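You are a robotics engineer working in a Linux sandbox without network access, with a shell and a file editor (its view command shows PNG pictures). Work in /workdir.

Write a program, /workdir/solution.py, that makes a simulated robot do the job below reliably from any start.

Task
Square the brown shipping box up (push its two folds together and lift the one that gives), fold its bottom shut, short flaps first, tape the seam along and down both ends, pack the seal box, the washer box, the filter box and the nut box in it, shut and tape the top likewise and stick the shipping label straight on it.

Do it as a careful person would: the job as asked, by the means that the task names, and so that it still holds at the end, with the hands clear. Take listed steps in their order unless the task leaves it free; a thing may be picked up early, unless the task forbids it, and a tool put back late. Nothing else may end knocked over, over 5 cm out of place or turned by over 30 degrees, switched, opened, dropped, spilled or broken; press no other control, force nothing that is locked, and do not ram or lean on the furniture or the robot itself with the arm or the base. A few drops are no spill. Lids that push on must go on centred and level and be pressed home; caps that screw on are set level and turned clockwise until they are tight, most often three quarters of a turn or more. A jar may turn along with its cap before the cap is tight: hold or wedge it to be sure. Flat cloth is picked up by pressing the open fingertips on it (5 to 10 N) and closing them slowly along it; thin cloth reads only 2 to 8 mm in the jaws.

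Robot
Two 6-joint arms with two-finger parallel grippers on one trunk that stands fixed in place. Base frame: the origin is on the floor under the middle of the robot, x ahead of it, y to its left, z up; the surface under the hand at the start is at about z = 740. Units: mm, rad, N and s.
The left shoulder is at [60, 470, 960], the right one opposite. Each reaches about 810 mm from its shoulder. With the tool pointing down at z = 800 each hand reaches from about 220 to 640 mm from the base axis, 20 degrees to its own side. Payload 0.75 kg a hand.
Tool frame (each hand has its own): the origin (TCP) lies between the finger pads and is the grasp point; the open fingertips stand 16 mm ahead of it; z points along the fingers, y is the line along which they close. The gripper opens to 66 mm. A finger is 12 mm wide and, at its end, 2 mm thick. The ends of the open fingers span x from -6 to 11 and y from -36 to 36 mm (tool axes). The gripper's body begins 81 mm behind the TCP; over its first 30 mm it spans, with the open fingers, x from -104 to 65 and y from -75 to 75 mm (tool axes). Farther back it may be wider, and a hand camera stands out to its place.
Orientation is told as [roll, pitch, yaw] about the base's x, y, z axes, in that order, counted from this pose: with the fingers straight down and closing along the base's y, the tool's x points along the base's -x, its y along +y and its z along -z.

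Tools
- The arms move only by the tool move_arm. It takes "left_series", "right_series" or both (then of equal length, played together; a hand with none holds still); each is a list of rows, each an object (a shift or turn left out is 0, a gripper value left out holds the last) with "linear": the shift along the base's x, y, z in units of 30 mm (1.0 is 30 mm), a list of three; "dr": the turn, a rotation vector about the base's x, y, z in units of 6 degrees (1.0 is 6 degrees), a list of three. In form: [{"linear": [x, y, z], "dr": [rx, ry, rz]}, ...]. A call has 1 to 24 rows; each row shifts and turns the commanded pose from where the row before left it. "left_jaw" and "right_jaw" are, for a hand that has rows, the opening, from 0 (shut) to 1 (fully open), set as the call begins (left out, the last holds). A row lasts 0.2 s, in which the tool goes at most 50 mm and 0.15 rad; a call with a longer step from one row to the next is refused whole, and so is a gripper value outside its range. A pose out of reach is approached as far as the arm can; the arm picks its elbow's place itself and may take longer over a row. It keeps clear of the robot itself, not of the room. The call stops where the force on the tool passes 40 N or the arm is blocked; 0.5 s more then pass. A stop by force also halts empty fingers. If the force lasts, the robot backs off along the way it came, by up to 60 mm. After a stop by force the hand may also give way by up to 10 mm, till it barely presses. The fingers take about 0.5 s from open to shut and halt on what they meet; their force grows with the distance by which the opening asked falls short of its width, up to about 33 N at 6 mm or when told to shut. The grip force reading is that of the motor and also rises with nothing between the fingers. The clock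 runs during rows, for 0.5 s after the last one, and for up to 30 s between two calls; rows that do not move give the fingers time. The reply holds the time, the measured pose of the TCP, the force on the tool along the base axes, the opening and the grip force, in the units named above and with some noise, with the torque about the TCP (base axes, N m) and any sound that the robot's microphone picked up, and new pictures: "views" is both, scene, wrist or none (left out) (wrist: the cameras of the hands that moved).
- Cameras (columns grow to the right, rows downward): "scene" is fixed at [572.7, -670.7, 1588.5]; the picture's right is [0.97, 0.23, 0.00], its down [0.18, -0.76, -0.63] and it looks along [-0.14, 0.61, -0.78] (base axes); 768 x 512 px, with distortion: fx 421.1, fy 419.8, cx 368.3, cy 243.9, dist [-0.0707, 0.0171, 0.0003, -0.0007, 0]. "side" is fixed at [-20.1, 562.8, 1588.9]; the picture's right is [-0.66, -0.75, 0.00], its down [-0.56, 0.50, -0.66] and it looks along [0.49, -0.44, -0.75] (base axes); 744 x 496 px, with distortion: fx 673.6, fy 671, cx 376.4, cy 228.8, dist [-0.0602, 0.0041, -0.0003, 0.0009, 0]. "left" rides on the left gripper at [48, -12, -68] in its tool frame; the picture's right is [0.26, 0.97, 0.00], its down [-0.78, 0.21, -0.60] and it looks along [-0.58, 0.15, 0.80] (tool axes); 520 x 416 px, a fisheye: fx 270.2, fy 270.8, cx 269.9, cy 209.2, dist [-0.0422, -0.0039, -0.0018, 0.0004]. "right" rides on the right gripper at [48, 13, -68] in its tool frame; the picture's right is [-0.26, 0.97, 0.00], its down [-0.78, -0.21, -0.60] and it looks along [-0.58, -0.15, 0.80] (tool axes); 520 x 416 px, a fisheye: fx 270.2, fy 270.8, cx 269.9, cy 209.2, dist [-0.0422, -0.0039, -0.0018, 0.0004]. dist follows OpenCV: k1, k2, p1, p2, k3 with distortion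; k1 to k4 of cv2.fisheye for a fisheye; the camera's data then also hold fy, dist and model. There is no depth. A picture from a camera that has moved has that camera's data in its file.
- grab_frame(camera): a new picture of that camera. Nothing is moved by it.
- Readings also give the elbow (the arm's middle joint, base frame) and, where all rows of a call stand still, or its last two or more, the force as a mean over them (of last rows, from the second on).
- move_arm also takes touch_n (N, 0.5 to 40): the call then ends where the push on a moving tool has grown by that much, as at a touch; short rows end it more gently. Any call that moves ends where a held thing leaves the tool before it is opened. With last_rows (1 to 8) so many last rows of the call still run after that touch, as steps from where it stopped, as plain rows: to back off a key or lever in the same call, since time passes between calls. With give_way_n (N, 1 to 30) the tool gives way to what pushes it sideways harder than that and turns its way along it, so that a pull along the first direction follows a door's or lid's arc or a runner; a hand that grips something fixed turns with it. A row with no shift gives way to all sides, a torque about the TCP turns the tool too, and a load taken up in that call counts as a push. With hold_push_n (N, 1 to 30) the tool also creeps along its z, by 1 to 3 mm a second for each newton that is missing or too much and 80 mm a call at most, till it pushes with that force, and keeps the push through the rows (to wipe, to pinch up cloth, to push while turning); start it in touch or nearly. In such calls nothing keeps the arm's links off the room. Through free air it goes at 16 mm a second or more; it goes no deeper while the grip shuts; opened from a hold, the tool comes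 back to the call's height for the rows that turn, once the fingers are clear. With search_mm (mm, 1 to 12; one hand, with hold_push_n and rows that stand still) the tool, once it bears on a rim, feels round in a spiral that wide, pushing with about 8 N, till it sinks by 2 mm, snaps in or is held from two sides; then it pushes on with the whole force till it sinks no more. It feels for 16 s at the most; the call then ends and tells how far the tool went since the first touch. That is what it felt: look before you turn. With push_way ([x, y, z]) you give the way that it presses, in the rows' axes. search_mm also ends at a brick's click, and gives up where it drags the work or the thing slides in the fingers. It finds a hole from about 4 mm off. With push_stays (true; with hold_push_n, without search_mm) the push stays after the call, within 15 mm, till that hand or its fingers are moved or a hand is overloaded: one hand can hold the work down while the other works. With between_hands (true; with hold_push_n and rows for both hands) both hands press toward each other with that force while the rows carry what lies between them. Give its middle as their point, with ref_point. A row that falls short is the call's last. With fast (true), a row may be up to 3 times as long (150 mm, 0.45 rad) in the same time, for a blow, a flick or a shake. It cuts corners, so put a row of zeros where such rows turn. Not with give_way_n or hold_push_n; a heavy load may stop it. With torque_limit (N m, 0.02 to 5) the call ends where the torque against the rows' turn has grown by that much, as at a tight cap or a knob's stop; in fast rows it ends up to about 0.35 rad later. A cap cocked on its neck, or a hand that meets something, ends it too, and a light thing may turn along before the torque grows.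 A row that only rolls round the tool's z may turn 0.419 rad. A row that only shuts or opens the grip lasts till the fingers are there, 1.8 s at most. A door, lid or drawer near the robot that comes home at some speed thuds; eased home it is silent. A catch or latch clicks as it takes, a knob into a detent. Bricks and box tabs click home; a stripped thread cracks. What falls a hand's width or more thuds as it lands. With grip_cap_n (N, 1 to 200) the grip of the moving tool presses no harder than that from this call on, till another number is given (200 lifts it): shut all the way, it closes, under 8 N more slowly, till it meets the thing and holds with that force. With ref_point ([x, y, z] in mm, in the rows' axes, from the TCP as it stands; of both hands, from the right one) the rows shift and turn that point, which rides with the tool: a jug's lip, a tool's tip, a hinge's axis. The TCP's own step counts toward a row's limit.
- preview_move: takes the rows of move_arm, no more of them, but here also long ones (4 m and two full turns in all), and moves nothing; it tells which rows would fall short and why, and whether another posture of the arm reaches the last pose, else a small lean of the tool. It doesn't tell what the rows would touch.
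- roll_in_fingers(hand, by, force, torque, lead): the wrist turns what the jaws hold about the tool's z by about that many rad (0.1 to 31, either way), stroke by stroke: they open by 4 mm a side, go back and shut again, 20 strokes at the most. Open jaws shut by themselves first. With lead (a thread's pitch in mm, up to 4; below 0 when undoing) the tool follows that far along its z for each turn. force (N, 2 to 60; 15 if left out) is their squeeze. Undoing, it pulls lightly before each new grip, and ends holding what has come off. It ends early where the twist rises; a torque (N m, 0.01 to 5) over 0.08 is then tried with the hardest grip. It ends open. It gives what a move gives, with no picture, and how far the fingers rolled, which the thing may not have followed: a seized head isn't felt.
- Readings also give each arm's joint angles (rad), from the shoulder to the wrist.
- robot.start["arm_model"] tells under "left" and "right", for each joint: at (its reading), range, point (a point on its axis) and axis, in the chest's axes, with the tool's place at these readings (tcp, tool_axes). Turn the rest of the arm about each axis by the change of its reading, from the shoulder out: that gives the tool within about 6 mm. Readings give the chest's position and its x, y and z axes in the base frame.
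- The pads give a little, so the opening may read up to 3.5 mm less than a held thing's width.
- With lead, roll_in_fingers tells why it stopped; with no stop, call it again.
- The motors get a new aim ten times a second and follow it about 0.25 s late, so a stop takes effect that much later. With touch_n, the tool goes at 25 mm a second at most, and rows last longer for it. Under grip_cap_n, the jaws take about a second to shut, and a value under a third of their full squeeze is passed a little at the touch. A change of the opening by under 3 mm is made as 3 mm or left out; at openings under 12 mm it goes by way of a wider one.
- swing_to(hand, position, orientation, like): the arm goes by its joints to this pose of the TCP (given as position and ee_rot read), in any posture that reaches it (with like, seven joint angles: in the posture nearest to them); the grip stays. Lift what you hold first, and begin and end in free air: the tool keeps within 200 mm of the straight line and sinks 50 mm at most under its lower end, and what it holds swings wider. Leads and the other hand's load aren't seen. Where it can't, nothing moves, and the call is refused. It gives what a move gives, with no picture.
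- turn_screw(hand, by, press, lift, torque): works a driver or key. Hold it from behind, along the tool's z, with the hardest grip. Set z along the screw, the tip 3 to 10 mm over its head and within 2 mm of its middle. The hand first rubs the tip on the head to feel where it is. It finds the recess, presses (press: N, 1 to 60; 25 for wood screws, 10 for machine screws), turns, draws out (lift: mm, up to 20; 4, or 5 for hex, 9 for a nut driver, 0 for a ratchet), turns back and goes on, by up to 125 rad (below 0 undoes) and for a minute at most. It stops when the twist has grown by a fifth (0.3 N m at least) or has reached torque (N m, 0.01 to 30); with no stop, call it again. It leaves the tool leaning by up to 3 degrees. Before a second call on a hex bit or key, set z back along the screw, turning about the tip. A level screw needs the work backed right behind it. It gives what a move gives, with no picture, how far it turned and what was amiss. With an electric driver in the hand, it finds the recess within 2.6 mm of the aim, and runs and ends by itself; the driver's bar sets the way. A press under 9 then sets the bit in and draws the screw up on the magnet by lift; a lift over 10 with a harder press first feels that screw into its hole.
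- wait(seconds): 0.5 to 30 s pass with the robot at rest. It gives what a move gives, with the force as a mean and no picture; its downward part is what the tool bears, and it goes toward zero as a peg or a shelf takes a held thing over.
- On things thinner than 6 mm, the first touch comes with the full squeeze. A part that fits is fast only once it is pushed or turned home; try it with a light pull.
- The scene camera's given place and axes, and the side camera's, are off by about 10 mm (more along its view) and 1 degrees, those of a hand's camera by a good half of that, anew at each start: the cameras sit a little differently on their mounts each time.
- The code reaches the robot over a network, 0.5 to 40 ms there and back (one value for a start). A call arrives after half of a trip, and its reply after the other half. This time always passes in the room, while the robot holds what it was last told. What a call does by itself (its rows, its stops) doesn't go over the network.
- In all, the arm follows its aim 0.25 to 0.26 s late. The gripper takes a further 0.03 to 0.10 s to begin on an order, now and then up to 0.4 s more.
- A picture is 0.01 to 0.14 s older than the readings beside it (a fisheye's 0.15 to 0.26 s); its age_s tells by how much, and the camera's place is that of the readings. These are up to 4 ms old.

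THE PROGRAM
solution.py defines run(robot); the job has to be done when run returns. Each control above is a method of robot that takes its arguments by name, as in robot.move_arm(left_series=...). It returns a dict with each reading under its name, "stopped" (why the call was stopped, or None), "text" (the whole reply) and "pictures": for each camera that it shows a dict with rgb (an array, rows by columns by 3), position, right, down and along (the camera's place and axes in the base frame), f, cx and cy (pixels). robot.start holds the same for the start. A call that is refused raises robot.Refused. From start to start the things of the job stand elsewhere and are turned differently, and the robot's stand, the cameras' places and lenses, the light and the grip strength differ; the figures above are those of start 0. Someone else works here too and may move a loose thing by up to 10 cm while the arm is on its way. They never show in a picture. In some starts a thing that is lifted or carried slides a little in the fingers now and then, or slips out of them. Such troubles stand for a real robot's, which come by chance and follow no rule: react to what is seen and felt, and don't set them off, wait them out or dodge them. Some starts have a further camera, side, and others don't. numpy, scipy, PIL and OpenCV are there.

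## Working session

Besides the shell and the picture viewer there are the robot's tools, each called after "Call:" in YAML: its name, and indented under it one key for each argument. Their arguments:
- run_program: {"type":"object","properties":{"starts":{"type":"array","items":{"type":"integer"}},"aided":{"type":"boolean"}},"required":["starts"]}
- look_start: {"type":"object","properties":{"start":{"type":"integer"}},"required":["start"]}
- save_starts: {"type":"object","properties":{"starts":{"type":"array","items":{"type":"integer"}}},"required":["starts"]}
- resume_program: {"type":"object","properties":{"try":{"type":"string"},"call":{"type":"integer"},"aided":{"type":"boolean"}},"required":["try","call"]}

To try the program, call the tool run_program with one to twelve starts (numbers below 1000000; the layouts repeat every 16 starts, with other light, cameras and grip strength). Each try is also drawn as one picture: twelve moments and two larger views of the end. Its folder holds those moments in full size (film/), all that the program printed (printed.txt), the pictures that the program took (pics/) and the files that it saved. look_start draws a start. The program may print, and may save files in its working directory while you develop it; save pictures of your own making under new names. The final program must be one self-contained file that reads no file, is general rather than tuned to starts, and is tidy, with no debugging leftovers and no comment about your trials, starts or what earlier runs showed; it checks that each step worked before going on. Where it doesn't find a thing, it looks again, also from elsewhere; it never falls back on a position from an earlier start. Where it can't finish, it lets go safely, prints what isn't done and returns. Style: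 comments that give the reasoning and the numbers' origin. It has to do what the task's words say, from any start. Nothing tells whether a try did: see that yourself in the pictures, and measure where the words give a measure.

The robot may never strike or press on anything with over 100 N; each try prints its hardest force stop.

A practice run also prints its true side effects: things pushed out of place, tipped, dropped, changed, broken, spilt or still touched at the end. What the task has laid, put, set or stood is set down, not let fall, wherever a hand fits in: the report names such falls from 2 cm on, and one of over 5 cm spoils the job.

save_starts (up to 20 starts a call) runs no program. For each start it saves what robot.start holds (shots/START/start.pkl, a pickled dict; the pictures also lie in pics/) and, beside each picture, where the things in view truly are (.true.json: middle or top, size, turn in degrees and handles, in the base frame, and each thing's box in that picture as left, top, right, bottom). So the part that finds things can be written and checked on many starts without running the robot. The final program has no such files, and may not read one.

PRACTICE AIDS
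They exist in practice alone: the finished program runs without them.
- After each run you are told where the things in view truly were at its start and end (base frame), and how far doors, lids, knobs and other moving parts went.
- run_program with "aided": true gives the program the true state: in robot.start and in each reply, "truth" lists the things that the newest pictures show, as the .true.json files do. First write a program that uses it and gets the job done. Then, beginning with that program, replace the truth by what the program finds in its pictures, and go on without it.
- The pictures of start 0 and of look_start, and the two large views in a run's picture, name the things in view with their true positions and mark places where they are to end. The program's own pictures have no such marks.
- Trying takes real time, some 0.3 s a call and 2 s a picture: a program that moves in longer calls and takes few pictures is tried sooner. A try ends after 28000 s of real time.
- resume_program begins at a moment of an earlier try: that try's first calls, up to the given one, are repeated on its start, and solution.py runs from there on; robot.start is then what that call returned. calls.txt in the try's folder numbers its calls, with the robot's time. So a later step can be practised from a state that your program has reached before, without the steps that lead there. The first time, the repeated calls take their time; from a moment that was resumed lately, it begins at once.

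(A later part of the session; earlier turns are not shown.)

Call:
run_program:
  starts: [525,543,541,528,540,538,539,532,530,536,542,535]
  aided: false

```text
start 525: the program ran to its end; ended at 1019 s after 726 calls; force stops 0; side effects: none; picture: runs/110_start525/film.png
truly, at the start (base frame, mm): brown shipping box middle [473.0, 56.0, 742.0], turned -108.0 degrees; seal box middle [405.0, 257.0, 764.0], turned 10.0 degrees; brown shipping box inside top [430.0, 70.0, 818.0], turned -108.0 degrees; washer box middle [391.0, 356.0, 766.0], turned 5.0 degrees; filter box middle [534.0, 276.0, 763.0], turned 7.0 degrees; nut box middle [520.0, 375.0, 765.0], turned 11.0 degrees; shipping label middle [503.0, -499.0, 821.0], turned -86.0 degrees; order board middle [458.0, 315.0, 743.0], turned -82.0 degrees; brown shipping box back bottom flap middle [342.0, -59.0, 751.0], turned to 0.0 degrees (shut 90.0, open 0.0); wiping cloth middle [474.0, 640.0, 766.0], its own corners [[575.0, 605.0, 742.0], [476.0, 635.0, 741.0], [346.0, 710.0, 741.0], [471.0, 601.0, 781.0]], 17% lying open; brown shipping box right bottom flap middle [335.0, -94.0, 744.0], turned to -0.0 degrees (shut 90.0, open 0.0); brown shipping box back wall middle [426.0, -87.0, 751.0], turned to 178.0 degrees (shut 90.0, open 0.0); brown shipping box right wall middle [415.0, -120.0, 744.0], turned to 2.0 degrees (shut 90.0, open 0.0); brown shipping box front bottom flap middle [388.0, 83.0, 742.0], turned to 0.0 degrees (shut 90.0, open 0.0); brown shipping box left bottom flap middle [403.0, 116.0, 748.0], turned to 0.0 degrees (shut 90.0, open 0.0); brown shipping box left wall middle [483.0, 89.0, 748.0], turned to 2.0 degrees (shut 90.0, open 0.0)
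truly, at the end (base frame, mm): brown shipping box middle [358.0, -84.0, 792.0], turned 150.0 degrees; seal box middle [401.0, -59.0, 764.0], turned 60.0 degrees; brown shipping box inside top [396.0, -18.0, 748.0], turned 150.0 degrees; washer box middle [417.0, 16.0, 767.0], turned -29.0 degrees; filter box middle [349.0, -24.0, 764.0], turned -121.0 degrees; nut box middle [387.0, -46.0, 800.0], turned -119.0 degrees; shipping label middle [381.0, -42.0, 845.0], turned -118.0 degrees; red tape gun middle [454.0, -370.0, 775.0], turned 3.0 degrees; tape gun board middle [464.0, -436.0, 743.0], turned -86.0 degrees; order board middle [458.0, 315.0, 743.0], turned -82.0 degrees; label feeder middle [529.0, -497.0, 783.0], turned -86.0 degrees; brown shipping box front top flap middle [377.0, -51.0, 843.0], turned to 90.3 degrees (shut 90.0, open 0.0); wiping cloth middle [474.0, 640.0, 766.0], its own corners [[575.0, 605.0, 742.0], [476.0, 635.0, 741.0], [346.0, 710.0, 741.0], [471.0, 601.0, 781.0]], 17% lying open
truly, parts that move: brown shipping box back bottom flap turns from 90 (shut) to 0 (open) degrees: 0 at the start, -2.6 to 90.3 on the way, 90 at the end; brown shipping box right bottom flap turns from 90 (shut) to 0 (open) degrees: -0 at the start, -0 to 150.3 on the way, 89.7 at the end; brown shipping box back wall turns from 90 (shut) to 0 (open) degrees: 178 at the start, 45 to 178 on the way, 91.5 at the end; brown shipping box right wall turns from 90 (shut) to 0 (open) degrees: 2 at the start, 2 to 135 on the way, 88.5 at the end; brown shipping box front bottom flap turns from 90 (shut) to 0 (open) degrees: 0 at the start, -2.2 to 90.3 on the way, 90 at the end; brown shipping box left bottom flap turns from 90 (shut) to 0 (open) degrees: 0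 at the start, 0 to 149 on the way, 89.7 at the end; brown shipping box left wall turns from 90 (shut) to 0 (open) degrees: 2 at the start, 2 to 135 on the way, 88.5 at the end; brown shipping box right top flap turns from 90 (shut) to 0 (open) degrees: -0 at the start, -0 to 138.9 on the way, 90 at the end
Done after 27 s: find the box and the tape gun.
Done after 148 s: square the box up.
Done after 176 s: stand it bottom up.
Done after 267 s: fold the bottom shut.
Done after 395 s: tape the bottom.
Done after 465 s: turn the box over.
Done after 655 s: pack the four small boxes.
Done after 778 s: fold the top shut.
Done after 907 s: tape the top.
Done after 1014 s: stick the label on.

start 543: the program ran to its end; ended at 1068 s after 773 calls; force stops 0; side effects: none; picture: runs/110_start543/film.png
truly, at the start (base frame, mm): seal box middle [621.0, 311.0, 764.0], turned -173.0 degrees; brown shipping box inside top [446.0, -22.0, 818.0], turned -106.0 degrees; washer box middle [629.0, 211.0, 766.0], turned -178.0 degrees; filter box middle [491.0, 300.0, 763.0], turned -176.0 degrees; nut box middle [499.0, 200.0, 765.0], turned -172.0 degrees; shipping label middle [486.0, -560.0, 821.0], turned -93.0 degrees; brown shipping box left bottom flap middle [417.0, 23.0, 748.0], turned to 0.0 degrees (shut 90.0, open 0.0); order board middle [565.0, 256.0, 743.0], turned 95.0 degrees; brown shipping box front bottom flap middle [404.0, -10.0, 742.0], turned to 0.0 degrees (shut 90.0, open 0.0); brown shipping box left wall middle [499.0, 0.0, 748.0], turned to 2.0 degrees (shut 90.0, open 0.0); brown shipping box back bottom flap middle [363.0, -154.0, 751.0], turned to 0.0 degrees (shut 90.0, open 0.0); brown shipping box right bottom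 flap middle [357.0, -189.0, 744.0], turned to -0.0 degrees (shut 90.0, open 0.0); brown shipping box back wall middle [448.0, -178.0, 751.0], turned to 178.0 degrees (shut 90.0, open 0.0); brown shipping box left top flap middle [581.0, -24.0, 748.0], turned to 0.0 degrees (shut 90.0, open 0.0); brown shipping box right wall middle [439.0, -212.0, 744.0], turned to 2.0 degrees (shut 90.0, open 0.0); brown shipping box front top flap middle [575.0, -58.0, 742.0], turned to 0.0 degrees (shut 90.0, open 0.0)
truly, at the end (base frame, mm): brown shipping box middle [371.0, -75.0, 792.0], turned 151.0 degrees; seal box middle [412.0, -46.0, 764.0], turned 63.0 degrees; brown shipping box inside top [407.0, -8.0, 748.0], turned 151.0 degrees; washer box middle [427.0, 31.0, 765.0], turned 153.0 degrees; filter box middle [359.0, -19.0, 764.0], turned 62.0 degrees; nut box middle [399.0, -34.0, 800.0], turned -116.0 degrees; shipping label middle [391.0, -34.0, 845.0], turned -117.0 degrees; red tape gun middle [452.0, -425.0, 775.0], turned -6.0 degrees; tape gun board middle [454.0, -493.0, 743.0], turned -93.0 degrees; label feeder middle [512.0, -561.0, 783.0], turned -93.0 degrees; wiping cloth middle [474.0, 590.0, 766.0], its own corners [[575.0, 555.0, 742.0], [476.0, 585.0, 741.0], [346.0, 660.0, 741.0], [471.0, 551.0, 781.0]], 17% lying open; brown shipping box front top flap middle [389.0, -42.0, 843.0], turned to 90.3 degrees (shut 90.0, open 0.0)
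truly, parts that move: brown shipping box left bottom flap turns from 90 (shut) to 0 (open) degrees: 0 at the start, 0 to 149 on the way, 89.7 at the end; brown shipping box front bottom flap turns from 90 (shut) to 0 (open) degrees: 0 at the start, -3.2 to 90.3 on the way, 90 at the end; brown shipping box left wall turns from 90 (shut) to 0 (open) degrees: 2 at the start, 2 to 135 on the way, 87.5 at the end; brown shipping box back bottom flap turns from 90 (shut) to 0 (open) degrees: 0 at the start, -3 to 90.3 on the way, 90 at the end; brown shipping box right bottom flap turns from 90 (shut) to 0 (open) degrees: -0 at the start, -0.1 to 149.9 on the way, 89.7 at the end; brown shipping box back wall turns from 90 (shut) to 0 (open) degrees: 178 at the start, 45 to 178 on the way, 92.5 at the end; brown shipping box left top flap turns from 90 (shut) to 0 (open) degrees: 0 at the start, 0 to 152.9 on the way, 91.6 at the end; brown shipping box right wall turns from 90 (shut) to 0 (open) degrees: 2 at the start, 2 to 135 on the way, 87.5 at the end
Done after 27 s: find the box and the tape gun.
Done after 155 s: square the box up.
Done after 181 s: stand it bottom up.
Done after 274 s: fold the bottom shut.
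Done after 403 s: tape the bottom.
Done after 474 s: turn the box over.
Snag: the washer box is not in the fingers.
Done after 700 s: pack the four small boxes.
Done after 825 s: fold the top shut.
Done after 956 s: tape the top.
Done after 1063 s: stick the label on.

start 541: the program ran to its end; ended at 1136 s after 831 calls; force stops 3, the hardest at 40 N; side effects: none; picture: runs/110_start541/film.png
truly, at the start (base frame, mm): seal box middle [405.0, 257.0, 764.0], turned 10.0 degrees; brown shipping box inside top [430.0, 70.0, 818.0], turned -108.0 degrees; washer box middle [391.0, 356.0, 766.0], turned 5.0 degrees; filter box middle [534.0, 276.0, 763.0], turned 7.0 degrees; nut box middle [520.0, 375.0, 765.0], turned 11.0 degrees; shipping label middle [503.0, -499.0, 821.0], turned -86.0 degrees; brown shipping box back bottom flap middle [342.0, -59.0, 751.0], turned to 0.0 degrees (shut 90.0, open 0.0); brown shipping box right bottom flap middle [335.0, -94.0, 744.0], turned to -0.0 degrees (shut 90.0, open 0.0); brown shipping box back wall middle [426.0, -87.0, 751.0], turned to 178.0 degrees (shut 90.0, open 0.0); brown shipping box right wall middle [415.0, -120.0, 744.0], turned to 2.0 degrees (shut 90.0, open 0.0); brown shipping box front bottom flap middle [388.0, 83.0, 742.0], turned to 0.0 degrees (shut 90.0, open 0.0); brown shipping box left bottom flap middle [403.0, 116.0, 748.0], turned to 0.0 degrees (shut 90.0, open 0.0); brown shipping box back top flap middle [511.0, -114.0, 751.0], turned to 0.0 degrees (shut 90.0, open 0.0); order board middle [458.0, 315.0, 743.0], turned -82.0 degrees; brown shipping box right top flap middle [496.0, -146.0, 744.0], turned to -0.0 degrees (shut 90.0, open 0.0); brown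 shipping box left wall middle [483.0, 89.0, 748.0], turned to 2.0 degrees (shut 90.0, open 0.0)
truly, at the end (base frame, mm): brown shipping box middle [367.0, -70.0, 792.0], turned 153.0 degrees; seal box middle [406.0, -36.0, 764.0], turned 60.0 degrees; brown shipping box inside top [402.0, -1.0, 748.0], turned 153.0 degrees; washer box middle [421.0, 35.0, 767.0], turned -26.0 degrees; filter box middle [349.0, -10.0, 764.0], turned -119.0 degrees; nut box middle [387.0, -27.0, 801.0], turned -118.0 degrees; shipping label middle [356.0, 4.0, 840.0], turned -117.0 degrees; red tape gun middle [456.0, -367.0, 775.0], turned 5.0 degrees; tape gun board middle [467.0, -436.0, 743.0], turned -86.0 degrees; order board middle [458.0, 315.0, 743.0], turned -82.0 degrees; label feeder middle [532.0, -497.0, 783.0], turned -86.0 degrees; wiping cloth middle [474.0, 640.0, 766.0], its own corners [[575.0, 605.0, 742.0], [476.0, 635.0, 741.0], [346.0, 710.0, 741.0], [471.0, 601.0, 781.0]], 17% lying open
truly, parts that move: brown shipping box back bottom flap turns from 90 (shut) to 0 (open) degrees: 0 at the start, -3.2 to 90.3 on the way, 89.9 at the end; brown shipping box right bottom flap turns from 90 (shut) to 0 (open) degrees: -0 at the start, -0 to 150.1 on the way, 89.7 at the end; brown shipping box back wall turns from 90 (shut) to 0 (open) degrees: 178 at the start, 45 to 178 on the way, 91.5 at the end; brown shipping box right wall turns from 90 (shut) to 0 (open) degrees: 2 at the start, 2 to 135 on the way, 88.5 at the end; brown shipping box front bottom flap turns from 90 (shut) to 0 (open) degrees: 0 at the start, -3.6 to 90.3 on the way, 89.9 at the end; brown shipping box left bottom flap turns from 90 (shut) to 0 (open) degrees: 0 at the start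, 0 to 149.1 on the way, 89.7 at the end; brown shipping box back top flap turns from 90 (shut) to 0 (open) degrees: 0 at the start, -91.1 to 90.4 on the way, 89.4 at the end; brown shipping box right top flap turns from 90 (shut) to 0 (open) degrees: -0 at the start, -0 to 138.8 on the way, 89.7 at the end
Done after 27 s: find the box and the tape gun.
Done after 153 s: square the box up.
Done after 179 s: stand it bottom up.
Done after 291 s: fold the bottom shut.
Done after 417 s: tape the bottom.
Done after 488 s: turn the box over.
Done after 682 s: pack the four small boxes.
Done after 808 s: fold the top shut.
Done after 931 s: tape the top.
Snag: stopped in row 3 (right hand): the force on the tool passed its limit at 40 N (the readings are from after the stop); the commanded pose is now the measured one.
Snag: stopped in row 3 (right hand): the force on the tool passed its limit at 40 N (the readings are from after the stop); the commanded pose is now the measured one.
Snag: stopped in row 3 (right hand): the force on the tool passed its limit at 40 N (the readings are from after the stop); the commanded pose is now the measured one.
Done after 1130 s: stick the label on.

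start 528: the program ran to its end; ended at 73 s after 64 calls; force stops 0; side effects: none; picture: runs/110_start528/film.png
truly, at the start (base frame, mm): brown shipping box middle [438.0, 69.0, 742.0], turned -101.0 degrees; seal box middle [442.0, 400.0, 764.0], turned -44.0 degrees; brown shipping box inside top [394.0, 78.0, 818.0], turned -101.0 degrees; washer box middle [513.0, 470.0, 766.0], turned -49.0 degrees; filter box middle [533.0, 307.0, 763.0], turned -47.0 degrees; nut box middle [604.0, 377.0, 765.0], turned -43.0 degrees; shipping label middle [439.0, -465.0, 821.0], turned -94.0 degrees; brown shipping box back bottom flap middle [321.0, -60.0, 751.0], turned to 0.0 degrees (shut 90.0, open 0.0); brown shipping box back wall middle [408.0, -78.0, 751.0], turned to 178.0 degrees (shut 90.0, open 0.0); order board middle [519.0, 392.0, 743.0], turned -136.0 degrees; brown shipping box right wall middle [401.0, -113.0, 744.0], turned to 2.0 degrees (shut 90.0, open 0.0); brown shipping box back top flap middle [495.0, -96.0, 751.0], turned to 0.0 degrees (shut 90.0, open 0.0); brown shipping box right top flap middle [484.0, -129.0, 744.0], turned to -0.0 degrees (shut 90.0, open 0.0); brown shipping box front bottom flap middle [351.0, 87.0, 742.0], turned to 0.0 degrees (shut 90.0, open 0.0); brown shipping box left bottom flap middle [362.0, 120.0, 748.0], turned to 0.0 degrees (shut 90.0, open 0.0); brown shipping box left wall middle [445.0, 103.0, 748.0], turned to 2.0 degrees (shut 90.0, open 0.0)
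truly, at the end (base frame, mm): brown shipping box middle [438.0, 69.0, 742.0], turned -101.0 degrees; seal box middle [442.0, 400.0, 764.0], turned -44.0 degrees; brown shipping box inside top [394.0, 78.0, 818.0], turned -101.0 degrees; washer box middle [513.0, 470.0, 766.0], turned -49.0 degrees; filter box middle [533.0, 307.0, 763.0], turned -47.0 degrees; nut box middle [604.0, 377.0, 765.0], turned -43.0 degrees; shipping label middle [439.0, -465.0, 821.0], turned -94.0 degrees; red tape gun middle [410.0, -327.0, 775.0], turned -4.0 degrees; label feeder middle [465.0, -467.0, 783.0], turned -94.0 degrees; tape gun board middle [409.0, -397.0, 743.0], turned -94.0 degrees; order board middle [519.0, 392.0, 743.0], turned -136.0 degrees
truly, parts that move: brown shipping box back bottom flap turns from 90 (shut) to 0 (open) degrees: 0 at the start, 0 to 0 on the way, 0 at the end; brown shipping box back wall turns from 90 (shut) to 0 (open) degrees: 178 at the start, 178 to 178 on the way, 178 at the end; brown shipping box right wall turns from 90 (shut) to 0 (open) degrees: 2 at the start, 2 to 2 on the way, 2 at the end; brown shipping box back top flap turns from 90 (shut) to 0 (open) degrees: 0 at the start, 0 to 0 on the way, 0 at the end; brown shipping box right top flap turns from 90 (shut) to 0 (open) degrees: -0 at the start, -0 to -0 on the way, -0 at the end; brown shipping box front bottom flap turns from 90 (shut) to 0 (open) degrees: 0 at the start, 0 to 0 on the way, 0 at the end; brown shipping box left bottom flap turns from 90 (shut) to 0 (open) degrees: 0 at the start, 0 to 0 on the way, 0 at the end; brown shipping box left wall turns from 90 (shut) to 0 (open) degrees: 2 at the start, 2 to 2 on the way, 2 at the end
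Stopped: the cameras could not be calibrated. Not done: find the box and the tape gun; square the box up; stand it bottom up; fold the bottom shut; tape the bottom; turn the box over; pack the four small boxes; fold the top shut; tape the top; stick the label on.

start 540: the program ran to its end; ended at 1022 s after 742 calls; force stops 0; side effects: none; picture: runs/110_start540/film.png
truly, at the start (base frame, mm): brown shipping box middle [402.0, 85.0, 742.0], turned -107.0 degrees; seal box middle [556.0, 424.0, 764.0], turned -174.0 degrees; brown shipping box inside top [359.0, 98.0, 818.0], turned -107.0 degrees; washer box middle [564.0, 325.0, 766.0], turned -179.0 degrees; filter box middle [427.0, 415.0, 763.0], turned -177.0 degrees; nut box middle [434.0, 315.0, 765.0], turned -173.0 degrees; shipping label middle [450.0, -400.0, 821.0], turned -90.0 degrees; brown shipping box back wall middle [359.0, -58.0, 751.0], turned to 178.0 degrees (shut 90.0, open 0.0); brown shipping box back bottom flap middle [274.0, -32.0, 751.0], turned to 0.0 degrees (shut 90.0, open 0.0); brown shipping box back top flap middle [444.0, -84.0, 751.0], turned to 0.0 degrees (shut 90.0, open 0.0); brown shipping box front bottom flap middle [317.0, 111.0, 742.0], turned to 0.0 degrees (shut 90.0, open 0.0); brown shipping box left wall middle [412.0, 119.0, 748.0], turned to 2.0 degrees (shut 90.0, open 0.0); brown shipping box front top flap middle [487.0, 60.0, 742.0], turned to 0.0 degrees (shut 90.0, open 0.0); brown shipping box left bottom flap middle [331.0, 144.0, 748.0], turned to 0.0 degrees (shut 90.0, open 0.0); brown shipping box left top flap middle [493.0, 94.0, 748.0], turned to 0.0 degrees (shut 90.0, open 0.0); red tape gun middle [411.0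, -265.0, 775.0], turned 0.0 degrees
truly, at the end (base frame, mm): brown shipping box middle [366.0, -58.0, 792.0], turned 153.0 degrees; seal box middle [406.0, -26.0, 764.0], turned 60.0 degrees; washer box middle [420.0, 45.0, 767.0], turned 156.0 degrees; filter box middle [346.0, -3.0, 764.0], turned 61.0 degrees; nut box middle [389.0, -13.0, 804.0], turned 62.0 degrees; shipping label middle [387.0, -14.0, 845.0], turned -115.0 degrees; label feeder middle [476.0, -400.0, 783.0], turned -90.0 degrees; red tape gun middle [417.0, -265.0, 775.0], turned 0.0 degrees; tape gun board middle [415.0, -335.0, 743.0], turned -90.0 degrees; order board middle [500.0, 370.0, 743.0], turned 94.0 degrees; brown shipping box right top flap middle [335.0, 45.0, 839.0], turned to 90.0 degrees (shut 90.0, open 0.0)
truly, parts that move: brown shipping box back wall turns from 90 (shut) to 0 (open) degrees: 178 at the start, 45 to 178 on the way, 91.4 at the end; brown shipping box back bottom flap turns from 90 (shut) to 0 (open) degrees: 0 at the start, -3.1 to 90.3 on the way, 90 at the end; brown shipping box back top flap turns from 90 (shut) to 0 (open) degrees: 0 at the start, -91.2 to 90.4 on the way, 90.2 at the end; brown shipping box front bottom flap turns from 90 (shut) to 0 (open) degrees: 0 at the start, -2.9 to 90.3 on the way, 90 at the end; brown shipping box left wall turns from 90 (shut) to 0 (open) degrees: 2 at the start, 2 to 98.3 on the way, 88.6 at the end; brown shipping box front top flap turns from 90 (shut) to 0 (open) degrees: 0 at the start, -91.6 to 90.4 on the way, 90.3 at the end; brown shipping box left bottom flap turns from 90 (shut) to 0 (open) degrees: 0 at the start, -0.4 to 149.1 on the way, 89.7 at the end; brown shipping box left top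 flap turns from 90 (shut) to 0 (open) degrees: 0 at the start, 0 to 152.4 on the way, 91.2 at the end
Done after 28 s: find the box and the tape gun.
Done after 154 s: square the box up.
Done after 182 s: stand it bottom up.
Done after 274 s: fold the bottom shut.
Done after 396 s: tape the bottom.
Done after 466 s: turn the box over.
Done after 662 s: pack the four small boxes.
Done after 788 s: fold the top shut.
Done after 911 s: tape the top.
Done after 1017 s: stick the label on.

start 538: the program ran to its end; ended at 1027 s after 749 calls; force stops 0; side effects: none; picture: runs/110_start538/film.png
truly, at the start (base frame, mm): brown shipping box middle [427.0, 35.0, 742.0], turned -90.0 degrees; seal box middle [672.0, 292.0, 764.0], turned 104.0 degrees; brown shipping box inside top [383.0, 35.0, 818.0], turned -90.0 degrees; washer box middle [575.0, 271.0, 766.0], turned 99.0 degrees; filter box middle [644.0, 419.0, 763.0], turned 101.0 degrees; nut box middle [547.0, 398.0, 765.0], turned 105.0 degrees; shipping label middle [485.0, -515.0, 821.0], turned -88.0 degrees; brown shipping box back bottom flap middle [338.0, -115.0, 751.0], turned to 0.0 degrees (shut 90.0, open 0.0); brown shipping box right bottom flap middle [342.0, -150.0, 744.0], turned to -0.0 degrees (shut 90.0, open 0.0); brown shipping box front bottom flap middle [339.0, 35.0, 742.0], turned to 0.0 degrees (shut 90.0, open 0.0); brown shipping box left bottom flap middle [342.0, 70.0, 748.0], turned to 0.0 degrees (shut 90.0, open 0.0); brown shipping box back wall middle [427.0, -115.0, 751.0], turned to 178.0 degrees (shut 90.0, open 0.0); brown shipping box right wall middle [427.0, -150.0, 744.0], turned to 2.0 degrees (shut 90.0, open 0.0); brown shipping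 box left wall middle [427.0, 70.0, 748.0], turned to 2.0 degrees (shut 90.0, open 0.0); brown shipping box back top flap middle [516.0, -115.0, 751.0], turned to 0.0 degrees (shut 90.0, open 0.0); brown shipping box right top flap middle [512.0, -150.0, 744.0], turned to -0.0 degrees (shut 90.0, open 0.0)
truly, at the end (base frame, mm): brown shipping box middle [363.0, -89.0, 792.0], turned 152.0 degrees; seal box middle [400.0, -59.0, 764.0], turned 62.0 degrees; brown shipping box inside top [399.0, -21.0, 748.0], turned 152.0 degrees; washer box middle [418.0, 16.0, 767.0], turned 154.0 degrees; filter box middle [345.0, -26.0, 764.0], turned 60.0 degrees; nut box middle [386.0, -46.0, 801.0], turned 64.0 degrees; shipping label middle [388.0, -49.0, 845.0], turned -116.0 degrees; red tape gun middle [438.0, -382.0, 775.0], turned 2.0 degrees; tape gun board middle [447.0, -451.0, 743.0], turned -88.0 degrees; label feeder middle [511.0, -514.0, 783.0], turned -88.0 degrees; brown shipping box front top flap middle [381.0, -55.0, 843.0], turned to 90.3 degrees (shut 90.0, open 0.0); wiping cloth middle [474.0, 640.0, 766.0], its own corners [[575.0, 605.0, 742.0], [476.0, 635.0, 741.0], [346.0, 710.0, 741.0], [471.0, 601.0, 781.0]], 17% lying open
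truly, parts that move: brown shipping box back bottom flap turns from 90 (shut) to 0 (open) degrees: 0 at the start, -3.1 to 90.3 on the way, 90 at the end; brown shipping box right bottom flap turns from 90 (shut) to 0 (open) degrees: -0 at the start, -0 to 149.9 on the way, 89.7 at the end; brown shipping box front bottom flap turns from 90 (shut) to 0 (open) degrees: 0 at the start, -3.2 to 90.3 on the way, 90 at the end; brown shipping box left bottom flap turns from 90 (shut) to 0 (open) degrees: 0 at the start, -0.4 to 148.6 on the way, 89.7 at the end; brown shipping box back wall turns from 90 (shut) to 0 (open) degrees: 178 at the start, 45 to 178 on the way, 91.5 at the end; brown shipping box right wall turns from 90 (shut) to 0 (open) degrees: 2 at the start, 2 to 135 on the way, 88.5 at the end; brown shipping box left wall turns from 90 (shut) to 0 (open) degrees: 2 at the start, 2 to 135 on the way, 88.5 at the end; brown shipping box back top flap turns from 90 (shut) to 0 (open) degrees: 0 at the start, -90.2 to 90.4 on the way, 90.2 at the end
Done after 27 s: find the box and the tape gun.
Done after 151 s: square the box up.
Done after 179 s: stand it bottom up.
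Done after 273 s: fold the bottom shut.
Done after 402 s: tape the bottom.
Done after 470 s: turn the box over.
Done after 666 s: pack the four small boxes.
Done after 786 s: fold the top shut.
Done after 913 s: tape the top.
Done after 1022 s: stick the label on.

start 539: the program ran to its end; ended at 1059 s after 770 calls; force stops 0; side effects: none; picture: runs/110_start539/film.png
truly, at the start (base frame, mm): brown shipping box middle [429.0, 104.0, 742.0], turned -94.0 degrees; seal box middle [567.0, 466.0, 764.0], turned 180.0 degrees; brown shipping box inside top [385.0, 107.0, 818.0], turned -94.0 degrees; washer box middle [563.0, 366.0, 766.0], turned 175.0 degrees; filter box middle [437.0, 471.0, 763.0], turned 177.0 degrees; nut box middle [433.0, 371.0, 765.0], turned -179.0 degrees; shipping label middle [499.0, -413.0, 821.0], turned -86.0 degrees; brown shipping box back bottom flap middle [330.0, -39.0, 751.0], turned to 0.0 degrees (shut 90.0, open 0.0); brown shipping box back wall middle [418.0, -46.0, 751.0], turned to 178.0 degrees (shut 90.0, open 0.0); brown shipping box right bottom flap middle [331.0, -75.0, 744.0], turned to -0.0 degrees (shut 90.0, open 0.0); brown shipping box right wall middle [416.0, -81.0, 744.0], turned to 2.0 degrees (shut 90.0, open 0.0); brown shipping box front bottom flap middle [340.0, 110.0, 742.0], turned to 0.0 degrees (shut 90.0, open 0.0); brown shipping box left bottom flap middle [347.0, 145.0, 748.0], turned to 0.0 degrees (shut 90.0, open 0.0); brown shipping box left wall middle [432.0, 139.0, 748.0], turned to 2.0 degrees (shut 90.0, open 0.0); brown shipping box back top flap middle [507.0, -52.0, 751.0], turned to 0.0 degrees (shut 90.0, open 0.0); brown shipping box right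 top flap middle [500.0, -87.0, 744.0], turned to -0.0 degrees (shut 90.0, open 0.0)
truly, at the end (base frame, mm): brown shipping box middle [368.0, -89.0, 792.0], turned 151.0 degrees; seal box middle [406.0, -63.0, 764.0], turned 62.0 degrees; brown shipping box inside top [405.0, -22.0, 748.0], turned 151.0 degrees; washer box middle [421.0, 14.0, 767.0], turned 152.0 degrees; shipping label middle [389.0, -46.0, 845.0], turned -117.0 degrees; label feeder middle [525.0, -411.0, 783.0], turned -86.0 degrees; red tape gun middle [450.0, -282.0, 775.0], turned 4.0 degrees; tape gun board middle [459.0, -351.0, 743.0], turned -86.0 degrees; order board middle [505.0, 418.0, 743.0], turned 88.0 degrees; brown shipping box front top flap middle [386.0, -55.0, 843.0], turned to 90.3 degrees (shut 90.0, open 0.0)
truly, parts that move: brown shipping box back bottom flap turns from 90 (shut) to 0 (open) degrees: 0 at the start, -3.3 to 90.3 on the way, 90 at the end; brown shipping box back wall turns from 90 (shut) to 0 (open) degrees: 178 at the start, 45 to 178 on the way, 91.5 at the end; brown shipping box right bottom flap turns from 90 (shut) to 0 (open) degrees: -0 at the start, -0 to 149.8 on the way, 89.7 at the end; brown shipping box right wall turns from 90 (shut) to 0 (open) degrees: 2 at the start, 2 to 135 on the way, 88.5 at the end; brown shipping box front bottom flap turns from 90 (shut) to 0 (open) degrees: 0 at the start, -4.2 to 90.3 on the way, 90 at the end; brown shipping box left bottom flap turns from 90 (shut) to 0 (open) degrees: 0 at the start, -0.6 to 149.1 on the way, 89.7 at the end; brown shipping box left wall turns from 90 (shut) to 0 (open) degrees: 2 at the start, 2 to 97.3 on the way, 88.5 at the end; brown shipping box back top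 flap turns from 90 (shut) to 0 (open) degrees: 0 at the start, -90.1 to 90.4 on the way, 90.2 at the end
Done after 27 s: find the box and the tape gun.
Done after 160 s: square the box up.
Done after 186 s: stand it bottom up.
Done after 297 s: fold the bottom shut.
Done after 422 s: tape the bottom.
Done after 494 s: turn the box over.
Done after 689 s: pack the four small boxes.
Done after 813 s: fold the top shut.
Done after 945 s: tape the top.
Done after 1054 s: stick the label on.

start 532: the program ran to its end; ended at 1184 s after 851 calls; force stops 0; side effects: none; picture: runs/110_start532/film.png
truly, at the start (base frame, mm): brown shipping box middle [410.0, 50.0, 742.0], turned -90.0 degrees; seal box middle [631.0, 421.0, 764.0], turned 150.0 degrees; brown shipping box inside top [365.0, 50.0, 818.0], turned -90.0 degrees; washer box middle [578.0, 336.0, 766.0], turned 145.0 degrees; filter box middle [521.0, 490.0, 763.0], turned 147.0 degrees; nut box middle [468.0, 405.0, 765.0], turned 151.0 degrees; shipping label middle [450.0, -450.0, 821.0], turned -90.0 degrees; brown shipping box back bottom flap middle [321.0, -100.0, 751.0], turned to 0.0 degrees (shut 90.0, open 0.0); brown shipping box back wall middle [410.0, -100.0, 751.0], turned to 178.0 degrees (shut 90.0, open 0.0); brown shipping box front bottom flap middle [321.0, 50.0, 742.0], turned to 0.0 degrees (shut 90.0, open 0.0); brown shipping box right bottom flap middle [325.0, -135.0, 744.0], turned to -0.0 degrees (shut 90.0, open 0.0); brown shipping box left bottom flap middle [325.0, 85.0, 748.0], turned to 0.0 degrees (shut 90.0, open 0.0); brown shipping box right wall middle [410.0, -135.0, 744.0], turned to 2.0 degrees (shut 90.0, open 0.0); brown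 shipping box left wall middle [410.0, 85.0, 748.0], turned to 2.0 degrees (shut 90.0, open 0.0); brown shipping box back top flap middle [499.0, -100.0, 751.0], turned to 0.0 degrees (shut 90.0, open 0.0); brown shipping box front top flap middle [499.0, 50.0, 742.0], turned to 0.0 degrees (shut 90.0, open 0.0)
truly, at the end (base frame, mm): brown shipping box middle [371.0, -27.0, 792.0], turned 148.0 degrees; seal box middle [415.0, -1.0, 764.0], turned 59.0 degrees; brown shipping box inside top [412.0, 38.0, 748.0], turned 148.0 degrees; washer box middle [433.0, 74.0, 767.0], turned 149.0 degrees; filter box middle [364.0, 30.0, 764.0], turned 59.0 degrees; nut box middle [402.0, 12.0, 799.0], turned 59.0 degrees; shipping label middle [395.0, 13.0, 845.0], turned -120.0 degrees; red tape gun middle [415.0, -315.0, 775.0], turned 1.0 degrees; label feeder middle [476.0, -450.0, 783.0], turned -90.0 degrees; tape gun board middle [415.0, -385.0, 743.0], turned -90.0 degrees; brown shipping box right top flap middle [349.0, 78.0, 839.0], turned to 90.0 degrees (shut 90.0, open 0.0); order board middle [554.0, 410.0, 743.0], turned 58.0 degrees; brown shipping box back top flap middle [430.0, 72.0, 843.0], turned to 90.2 degrees (shut 90.0, open 0.0); brown shipping box right wall middle [316.0, 98.0, 792.0], turned to 88.8 degrees (shut 90.0, open 0.0)
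truly, parts that move: brown shipping box back bottom flap turns from 90 (shut) to 0 (open) degrees: 0 at the start, -2.5 to 90.3 on the way, 90 at the end; brown shipping box back wall turns from 90 (shut) to 0 (open) degrees: 178 at the start, 45 to 178 on the way, 91.2 at the end; brown shipping box front bottom flap turns from 90 (shut) to 0 (open) degrees: 0 at the start, -2.2 to 90.4 on the way, 90 at the end; brown shipping box right bottom flap turns from 90 (shut) to 0 (open) degrees: -0 at the start, -0 to 150.2 on the way, 89.7 at the end; brown shipping box left bottom flap turns from 90 (shut) to 0 (open) degrees: 0 at the start, -0.5 to 148.4 on the way, 89.7 at the end; brown shipping box right wall turns from 90 (shut) to 0 (open) degrees: 2 at the start, 2 to 135 on the way, 88.8 at the end; brown shipping box left wall turns from 90 (shut) to 0 (open) degrees: 2 at the start, 2 to 98.9 on the way, 88.8 at the end; brown shipping box back top flap turns from 90 (shut) to 0 (open) degrees: 0 at the start, -88 to 90.4 on the way, 90.2 at the end
Done after 27 s: find the box and the tape gun.
Done after 154 s: square the box up.
Done after 180 s: stand it bottom up.
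Done after 274 s: fold the bottom shut.
Snag: stopped in row 5 (right hand): the held thing left the tool; the commanded pose is now the measured one.
Done after 420 s: tape the bottom.
Done after 491 s: turn the box over.
Done after 688 s: pack the four small boxes.
Done after 814 s: fold the top shut.
Done after 1072 s: tape the top.
Done after 1179 s: stick the label on.

start 530: the program ran to its end; ended at 1091 s after 787 calls; force stops 0; side effects: none; picture: runs/110_start530/film.png
truly, at the start (base frame, mm): brown shipping box middle [431.0, -61.0, 742.0], turned -94.0 degrees; seal box middle [535.0, 318.0, 764.0], turned -86.0 degrees; brown shipping box inside top [387.0, -59.0, 818.0], turned -94.0 degrees; washer box middle [635.0, 322.0, 766.0], turned -91.0 degrees; filter box middle [539.0, 188.0, 763.0], turned -89.0 degrees; nut box middle [639.0, 192.0, 765.0], turned -85.0 degrees; shipping label middle [487.0, -555.0, 821.0], turned -87.0 degrees; brown shipping box back bottom flap middle [333.0, -205.0, 751.0], turned to 0.0 degrees (shut 90.0, open 0.0); brown shipping box front bottom flap middle [343.0, -56.0, 742.0], turned to 0.0 degrees (shut 90.0, open 0.0); brown shipping box left bottom flap middle [349.0, -21.0, 748.0], turned to 0.0 degrees (shut 90.0, open 0.0); brown shipping box back wall middle [421.0, -211.0, 751.0], turned to 178.0 degrees (shut 90.0, open 0.0); brown shipping box left wall middle [433.0, -26.0, 748.0], turned to 2.0 degrees (shut 90.0, open 0.0); wiping cloth middle [474.0, 590.0, 766.0], its own corners [[575.0, 555.0, 742.0], [476.0, 585.0, 741.0], [346.0, 660.0, 741.0], [471.0, 551.0, 781.0]], 17% lying open; brown shipping box back top flap middle [510.0, -217.0, 751.0], turned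 to 0.0 degrees (shut 90.0, open 0.0); brown shipping box front top flap middle [520.0, -67.0, 742.0], turned to 0.0 degrees (shut 90.0, open 0.0); brown shipping box left top flap middle [518.0, -32.0, 748.0], turned to 0.0 degrees (shut 90.0, open 0.0)
truly, at the end (base frame, mm): brown shipping box middle [368.0, -67.0, 792.0], turned 150.0 degrees; seal box middle [408.0, -44.0, 764.0], turned -119.0 degrees; brown shipping box inside top [406.0, 0.0, 748.0], turned 150.0 degrees; washer box middle [426.0, 33.0, 765.0], turned -29.0 degrees; filter box middle [355.0, -6.0, 764.0], turned -119.0 degrees; nut box middle [392.0, -23.0, 800.0], turned -118.0 degrees; shipping label middle [389.0, -23.0, 845.0], turned -117.0 degrees; red tape gun middle [440.0, -424.0, 775.0], turned 4.0 degrees; tape gun board middle [449.0, -492.0, 743.0], turned -87.0 degrees; label feeder middle [513.0, -553.0, 783.0], turned -87.0 degrees; wiping cloth middle [474.0, 590.0, 766.0], its own corners [[575.0, 555.0, 742.0], [476.0, 585.0, 741.0], [346.0, 660.0, 741.0], [471.0, 551.0, 781.0]], 17% lying open; brown shipping box right top flap middle [341.0, 38.0, 839.0], turned to 90.0 degrees (shut 90.0, open 0.0)
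truly, parts that move: brown shipping box back bottom flap turns from 90 (shut) to 0 (open) degrees: 0 at the start, -3.2 to 90.3 on the way, 90 at the end; brown shipping box front bottom flap turns from 90 (shut) to 0 (open) degrees: 0 at the start, -2.3 to 90.3 on the way, 90 at the end; brown shipping box left bottom flap turns from 90 (shut) to 0 (open) degrees: 0 at the start, -0.1 to 149 on the way, 89.7 at the end; brown shipping box back wall turns from 90 (shut) to 0 (open) degrees: 178 at the start, 45 to 178 on the way, 91.4 at the end; brown shipping box left wall turns from 90 (shut) to 0 (open) degrees: 2 at the start, 2 to 135 on the way, 88.6 at the end; brown shipping box back top flap turns from 90 (shut) to 0 (open) degrees: 0 at the start, -92.2 to 90.3 on the way, 90.2 at the end; brown shipping box front top flap turns from 90 (shut) to 0 (open) degrees: 0 at the start, -91.7 to 90.4 on the way, 90.3 at the end; brown shipping box left top flap turns from 90 (shut) to 0 (open) degrees: 0 at the start, 0 to 152.1 on the way, 91.1 at the end
Done after 28 s: find the box and the tape gun.
Done after 158 s: square the box up.
Done after 186 s: stand it bottom up.
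Done after 297 s: fold the bottom shut.
Done after 425 s: tape the bottom.
Done after 496 s: turn the box over.
Snag: stopped in row 6 (left hand): the held thing left the tool; the commanded pose is now the measured one.
Done after 720 s: pack the four small boxes.
Done after 844 s: fold the top shut.
Done after 974 s: tape the top.
Done after 1086 s: stick the label on.

start 536: the program ran to its end; ended at 1056 s after 804 calls; force stops 0; side effects: ct label is still touched; picture: runs/110_start536/film.png
truly, at the start (base frame, mm): brown shipping box middle [499.0, 9.0, 742.0], turned -95.0 degrees; seal box middle [633.0, 361.0, 764.0], turned 133.0 degrees; brown shipping box inside top [455.0, 12.0, 818.0], turned -95.0 degrees; washer box middle [557.0, 296.0, 766.0], turned 128.0 degrees; filter box middle [548.0, 460.0, 763.0], turned 130.0 degrees; nut box middle [472.0, 394.0, 765.0], turned 134.0 degrees; shipping label middle [543.0, -457.0, 821.0], turned -87.0 degrees; brown shipping box back bottom flap middle [398.0, -133.0, 751.0], turned to 0.0 degrees (shut 90.0, open 0.0); brown shipping box front bottom flap middle [411.0, 16.0, 742.0], turned to 0.0 degrees (shut 90.0, open 0.0); brown shipping box back wall middle [487.0, -141.0, 751.0], turned to 178.0 degrees (shut 90.0, open 0.0); brown shipping box left bottom flap middle [417.0, 51.0, 748.0], turned to 0.0 degrees (shut 90.0, open 0.0); brown shipping box left wall middle [502.0, 44.0, 748.0], turned to 2.0 degrees (shut 90.0, open 0.0); brown shipping box back top flap middle [575.0, -148.0, 751.0], turned to 0.0 degrees (shut 90.0, open 0.0); red tape gun middle [496.0, -324.0, 775.0], turned 3.0 degrees; order board middle [556.0, 374.0, 743.0], turned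 41.0 degrees; brown shipping box front top flap middle [588.0, 1.0, 742.0], turned to 0.0 degrees (shut 90.0, open 0.0)
truly, at the end (base frame, mm): brown shipping box middle [379.0, -112.0, 792.0], turned 150.0 degrees; seal box middle [420.0, -83.0, 764.0], turned 59.0 degrees; brown shipping box inside top [417.0, -45.0, 748.0], turned 150.0 degrees; washer box middle [435.0, -9.0, 767.0], turned 153.0 degrees; filter box middle [363.0, -50.0, 764.0], turned 60.0 degrees; nut box middle [403.0, -69.0, 801.0], turned 63.0 degrees; shipping label middle [332.0, -440.0, 1035.0], turned 41.0 degrees; red tape gun middle [500.0, -322.0, 775.0], turned 3.0 degrees; tape gun board middle [504.0, -394.0, 743.0], turned -87.0 degrees; label feeder middle [569.0, -456.0, 783.0], turned -87.0 degrees; brown shipping box front top flap middle [398.0, -79.0, 843.0], turned to 90.3 degrees (shut 90.0, open 0.0); order board middle [556.0, 376.0, 743.0], turned 41.0 degrees; brown shipping box left top flap middle [479.0, -82.0, 838.0], turned to 91.3 degrees (shut 90.0, open 0.0)
truly, parts that move: brown shipping box back bottom flap turns from 90 (shut) to 0 (open) degrees: 0 at the start, -3.1 to 90.3 on the way, 90 at the end; brown shipping box front bottom flap turns from 90 (shut) to 0 (open) degrees: 0 at the start, -3.3 to 90.3 on the way, 90 at the end; brown shipping box back wall turns from 90 (shut) to 0 (open) degrees: 178 at the start, 45 to 178 on the way, 91.4 at the end; brown shipping box left bottom flap turns from 90 (shut) to 0 (open) degrees: 0 at the start, -0.8 to 148.8 on the way, 89.7 at the end; brown shipping box left wall turns from 90 (shut) to 0 (open) degrees: 2 at the start, 2 to 96.2 on the way, 88.6 at the end; brown shipping box back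 top flap turns from 90 (shut) to 0 (open) degrees: 0 at the start, -89.9 to 90.3 on the way, 90.3 at the end; brown shipping box front top flap turns from 90 (shut) to 0 (open) degrees: 0 at the start, -90.1 to 90.4 on the way, 90.3 at the end; brown shipping box left top flap turns from 90 (shut) to 0 (open) degrees: 0 at the start, 0 to 152.5 on the way, 91.3 at the end
Done after 27 s: find the box and the tape gun.
Done after 153 s: square the box up.
Done after 180 s: stand it bottom up.
Done after 287 s: fold the bottom shut.
Done after 412 s: tape the bottom.
Done after 482 s: turn the box over.
Done after 668 s: pack the four small boxes.
Done after 790 s: fold the top shut.
Done after 916 s: tape the top.
Snag: the label was not found.
Snag: the label was not found.
Snag: the label was not found.
Stopped: the label could not be laid on the box. Not done: stick the label on.

start 542: the program ran to its end; ended at 1160 s after 826 calls; force stops 0; side effects: none; picture: runs/110_start542/film.png
truly, at the start (base frame, mm): brown shipping box middle [410.0, 100.0, 742.0], turned -90.0 degrees; seal box middle [413.0, 472.0, 764.0], turned -116.0 degrees; brown shipping box inside top [365.0, 100.0, 818.0], turned -90.0 degrees; washer box middle [501.0, 424.0, 766.0], turned -121.0 degrees; filter box middle [351.0, 357.0, 763.0], turned -119.0 degrees; nut box middle [439.0, 310.0, 765.0], turned -115.0 degrees; shipping label middle [450.0, -400.0, 821.0], turned -90.0 degrees; brown shipping box back bottom flap middle [321.0, -50.0, 751.0], turned to 0.0 degrees (shut 90.0, open 0.0); brown shipping box back wall middle [410.0, -50.0, 751.0], turned to 178.0 degrees (shut 90.0, open 0.0); brown shipping box front bottom flap middle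 [321.0, 100.0, 742.0], turned to 0.0 degrees (shut 90.0, open 0.0); brown shipping box left bottom flap middle [325.0, 135.0, 748.0], turned to 0.0 degrees (shut 90.0, open 0.0); brown shipping box left wall middle [410.0, 135.0, 748.0], turned to 2.0 degrees (shut 90.0, open 0.0); brown shipping box back top flap middle [499.0, -50.0, 751.0], turned to 0.0 degrees (shut 90.0, open 0.0); brown shipping box front top flap middle [499.0, 100.0, 742.0], turned to 0.0 degrees (shut 90.0, open 0.0); brown shipping box left top flap middle [495.0, 135.0, 748.0], turned to 0.0 degrees (shut 90.0, open 0.0); red tape gun middle [410.0, -265.0, 775.0], turned 0.0 degrees
truly, at the end (base frame, mm): brown shipping box middle [368.0, -58.0, 792.0], turned 151.0 degrees; seal box middle [410.0, -32.0, 764.0], turned 62.0 degrees; brown shipping box inside top [405.0, 9.0, 748.0], turned 151.0 degrees; washer box middle [423.0, 44.0, 767.0], turned 152.0 degrees; filter box middle [357.0, -2.0, 764.0], turned 61.0 degrees; nut box middle [397.0, -19.0, 799.0], turned 62.0 degrees; shipping label middle [388.0, -12.0, 845.0], turned -116.0 degrees; label feeder middle [476.0, -400.0, 783.0], turned -90.0 degrees; red tape gun middle [413.0, -267.0, 775.0], turned 2.0 degrees; tape gun board middle [415.0, -335.0, 743.0], turned -90.0 degrees; order board middle [434.0, 427.0, 743.0], turned 157.0 degrees; brown shipping box right top flap middle [340.0, 46.0, 839.0], turned to 90.0 degrees (shut 90.0, open 0.0); brown shipping box back top flap middle [421.0, 44.0, 843.0], turned to 90.2 degrees (shut 90.0, open 0.0)
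truly, parts that move: brown shipping box back bottom flap turns from 90 (shut) to 0 (open) degrees: 0 at the start, -3.1 to 90.3 on the way, 90 at the end; brown shipping box back wall turns from 90 (shut) to 0 (open) degrees: 178 at the start, 45 to 178 on the way, 91.5 at the end; brown shipping box front bottom flap turns from 90 (shut) to 0 (open) degrees: 0 at the start, -4.3 to 90.3 on the way, 90 at the end; brown shipping box left bottom flap turns from 90 (shut) to 0 (open) degrees: 0 at the start, -2.2 to 148 on the way, 89.7 at the end; brown shipping box left wall turns from 90 (shut) to 0 (open) degrees: 2 at the start, 2 to 135 on the way, 88.5 at the end; brown shipping box back top flap turns from 90 (shut) to 0 (open) degrees: 0 at the start, -89.5 to 90.4 on the way, 90.2 at the end; brown shipping box front top flap turns from 90 (shut) to 0 (open) degrees: 0 at the start, -88.6 to 90.4 on the way, 90.3 at the end; brown shipping box left top flap turns from 90 (shut) to 0 (open) degrees: 0 at the start, 0 to 153.2 on the way, 91.7 at the end
Done after 27 s: find the box and the tape gun.
Done after 158 s: square the box up.
Done after 185 s: stand it bottom up.
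Done after 280 s: fold the bottom shut.
Done after 406 s: tape the bottom.
Done after 477 s: turn the box over.
Done after 678 s: pack the four small boxes.
Done after 800 s: fold the top shut.
Done after 1048 s: tape the top.
Done after 1156 s: stick the label on.

start 535: the program ran to its end; ended at 1051 s after 765 calls; force stops 0; side effects: none; picture: runs/110_start535/film.png
truly, at the start (base frame, mm): brown shipping box middle [420.0, 195.0, 742.0], turned -105.0 degrees; seal box middle [434.0, 447.0, 764.0], turned 92.0 degrees; brown shipping box inside top [377.0, 207.0, 818.0], turned -105.0 degrees; washer box middle [334.0, 447.0, 766.0], turned 87.0 degrees; filter box middle [434.0, 577.0, 763.0], turned 89.0 degrees; nut box middle [334.0, 577.0, 765.0], turned 93.0 degrees; shipping label middle [459.0, -370.0, 821.0], turned -88.0 degrees; brown shipping box back bottom flap middle [295.0, 73.0, 751.0], turned to 0.0 degrees (shut 90.0, open 0.0); brown shipping box back wall middle [381.0, 50.0, 751.0], turned to 178.0 degrees (shut 90.0, open 0.0); brown shipping box right top flap middle [454.0, -6.0, 744.0], turned to -0.0 degrees (shut 90.0, open 0.0); brown shipping box back top flap middle [467.0, 27.0, 751.0], turned to 0.0 degrees (shut 90.0, open 0.0); brown shipping box front bottom flap middle [334.0, 218.0, 742.0], turned to 0.0 degrees (shut 90.0, open 0.0); brown shipping box left bottom flap middle [347.0, 251.0, 748.0], turned to 0.0 degrees (shut 90.0, open 0.0); order board middle [384.0, 507.0, 743.0], turned 0.0 degrees; brown shipping box left wall middle [429.0, 229.0, 748.0], turned to 2.0 degrees (shut 90.0, open 0.0); brown shipping box front top flap middle [506.0, 172.0, 742.0], turned to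 0.0 degrees (shut 90.0, open 0.0)
truly, at the end (base frame, mm): brown shipping box middle [365.0, -35.0, 792.0], turned 152.0 degrees; seal box middle [407.0, -6.0, 764.0], turned 63.0 degrees; brown shipping box inside top [401.0, 33.0, 748.0], turned 152.0 degrees; washer box middle [420.0, 69.0, 767.0], turned 154.0 degrees; filter box middle [352.0, 24.0, 765.0], turned -118.0 degrees; nut box middle [394.0, 9.0, 799.0], turned -116.0 degrees; shipping label middle [386.0, 5.0, 845.0], turned -115.0 degrees; label feeder middle [485.0, -370.0, 783.0], turned -88.0 degrees; order board middle [384.0, 507.0, 743.0], turned 0.0 degrees; tape gun board middle [422.0, -307.0, 743.0], turned -88.0 degrees; red tape gun middle [416.0, -236.0, 775.0], turned 1.0 degrees; brown shipping box right top flap middle [335.0, 69.0, 839.0], turned to 90.0 degrees (shut 90.0, open 0.0); brown shipping box back top flap middle [416.0, 69.0, 843.0], turned to 90.2 degrees (shut 90.0, open 0.0); brown shipping box right wall middle [300.0, 86.0, 792.0], turned to 88.5 degrees (shut 90.0, open 0.0)
truly, parts that move: brown shipping box back bottom flap turns from 90 (shut) to 0 (open) degrees: 0 at the start, -3.3 to 90.3 on the way, 90 at the end; brown shipping box back wall turns from 90 (shut) to 0 (open) degrees: 178 at the start, 45 to 178 on the way, 91.5 at the end; brown shipping box right top flap turns from 90 (shut) to 0 (open) degrees: -0 at the start, -0 to 138.9 on the way, 90 at the end; brown shipping box back top flap turns from 90 (shut) to 0 (open) degrees: 0 at the start, -89.5 to 90.3 on the way, 90.2 at the end; brown shipping box front bottom flap turns from 90 (shut) to 0 (open) degrees: 0 at the start, -3.9 to 90.3 on the way, 90 at the end; brown shipping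 box left bottom flap turns from 90 (shut) to 0 (open) degrees: 0 at the start, -0.3 to 148.5 on the way, 89.7 at the end; brown shipping box left wall turns from 90 (shut) to 0 (open) degrees: 2 at the start, 2 to 99.4 on the way, 88.5 at the end; brown shipping box front top flap turns from 90 (shut) to 0 (open) degrees: 0 at the start, -91.2 to 90.4 on the way, 90.3 at the end
Done after 27 s: find the box and the tape gun.
Done after 156 s: square the box up.
Done after 183 s: stand it bottom up.
Done after 292 s: fold the bottom shut.
Done after 418 s: tape the bottom.
Done after 488 s: turn the box over.
Done after 696 s: pack the four small boxes.
Done after 818 s: fold the top shut.
Done after 937 s: tape the top.
Done after 1046 s: stick the label on.
```

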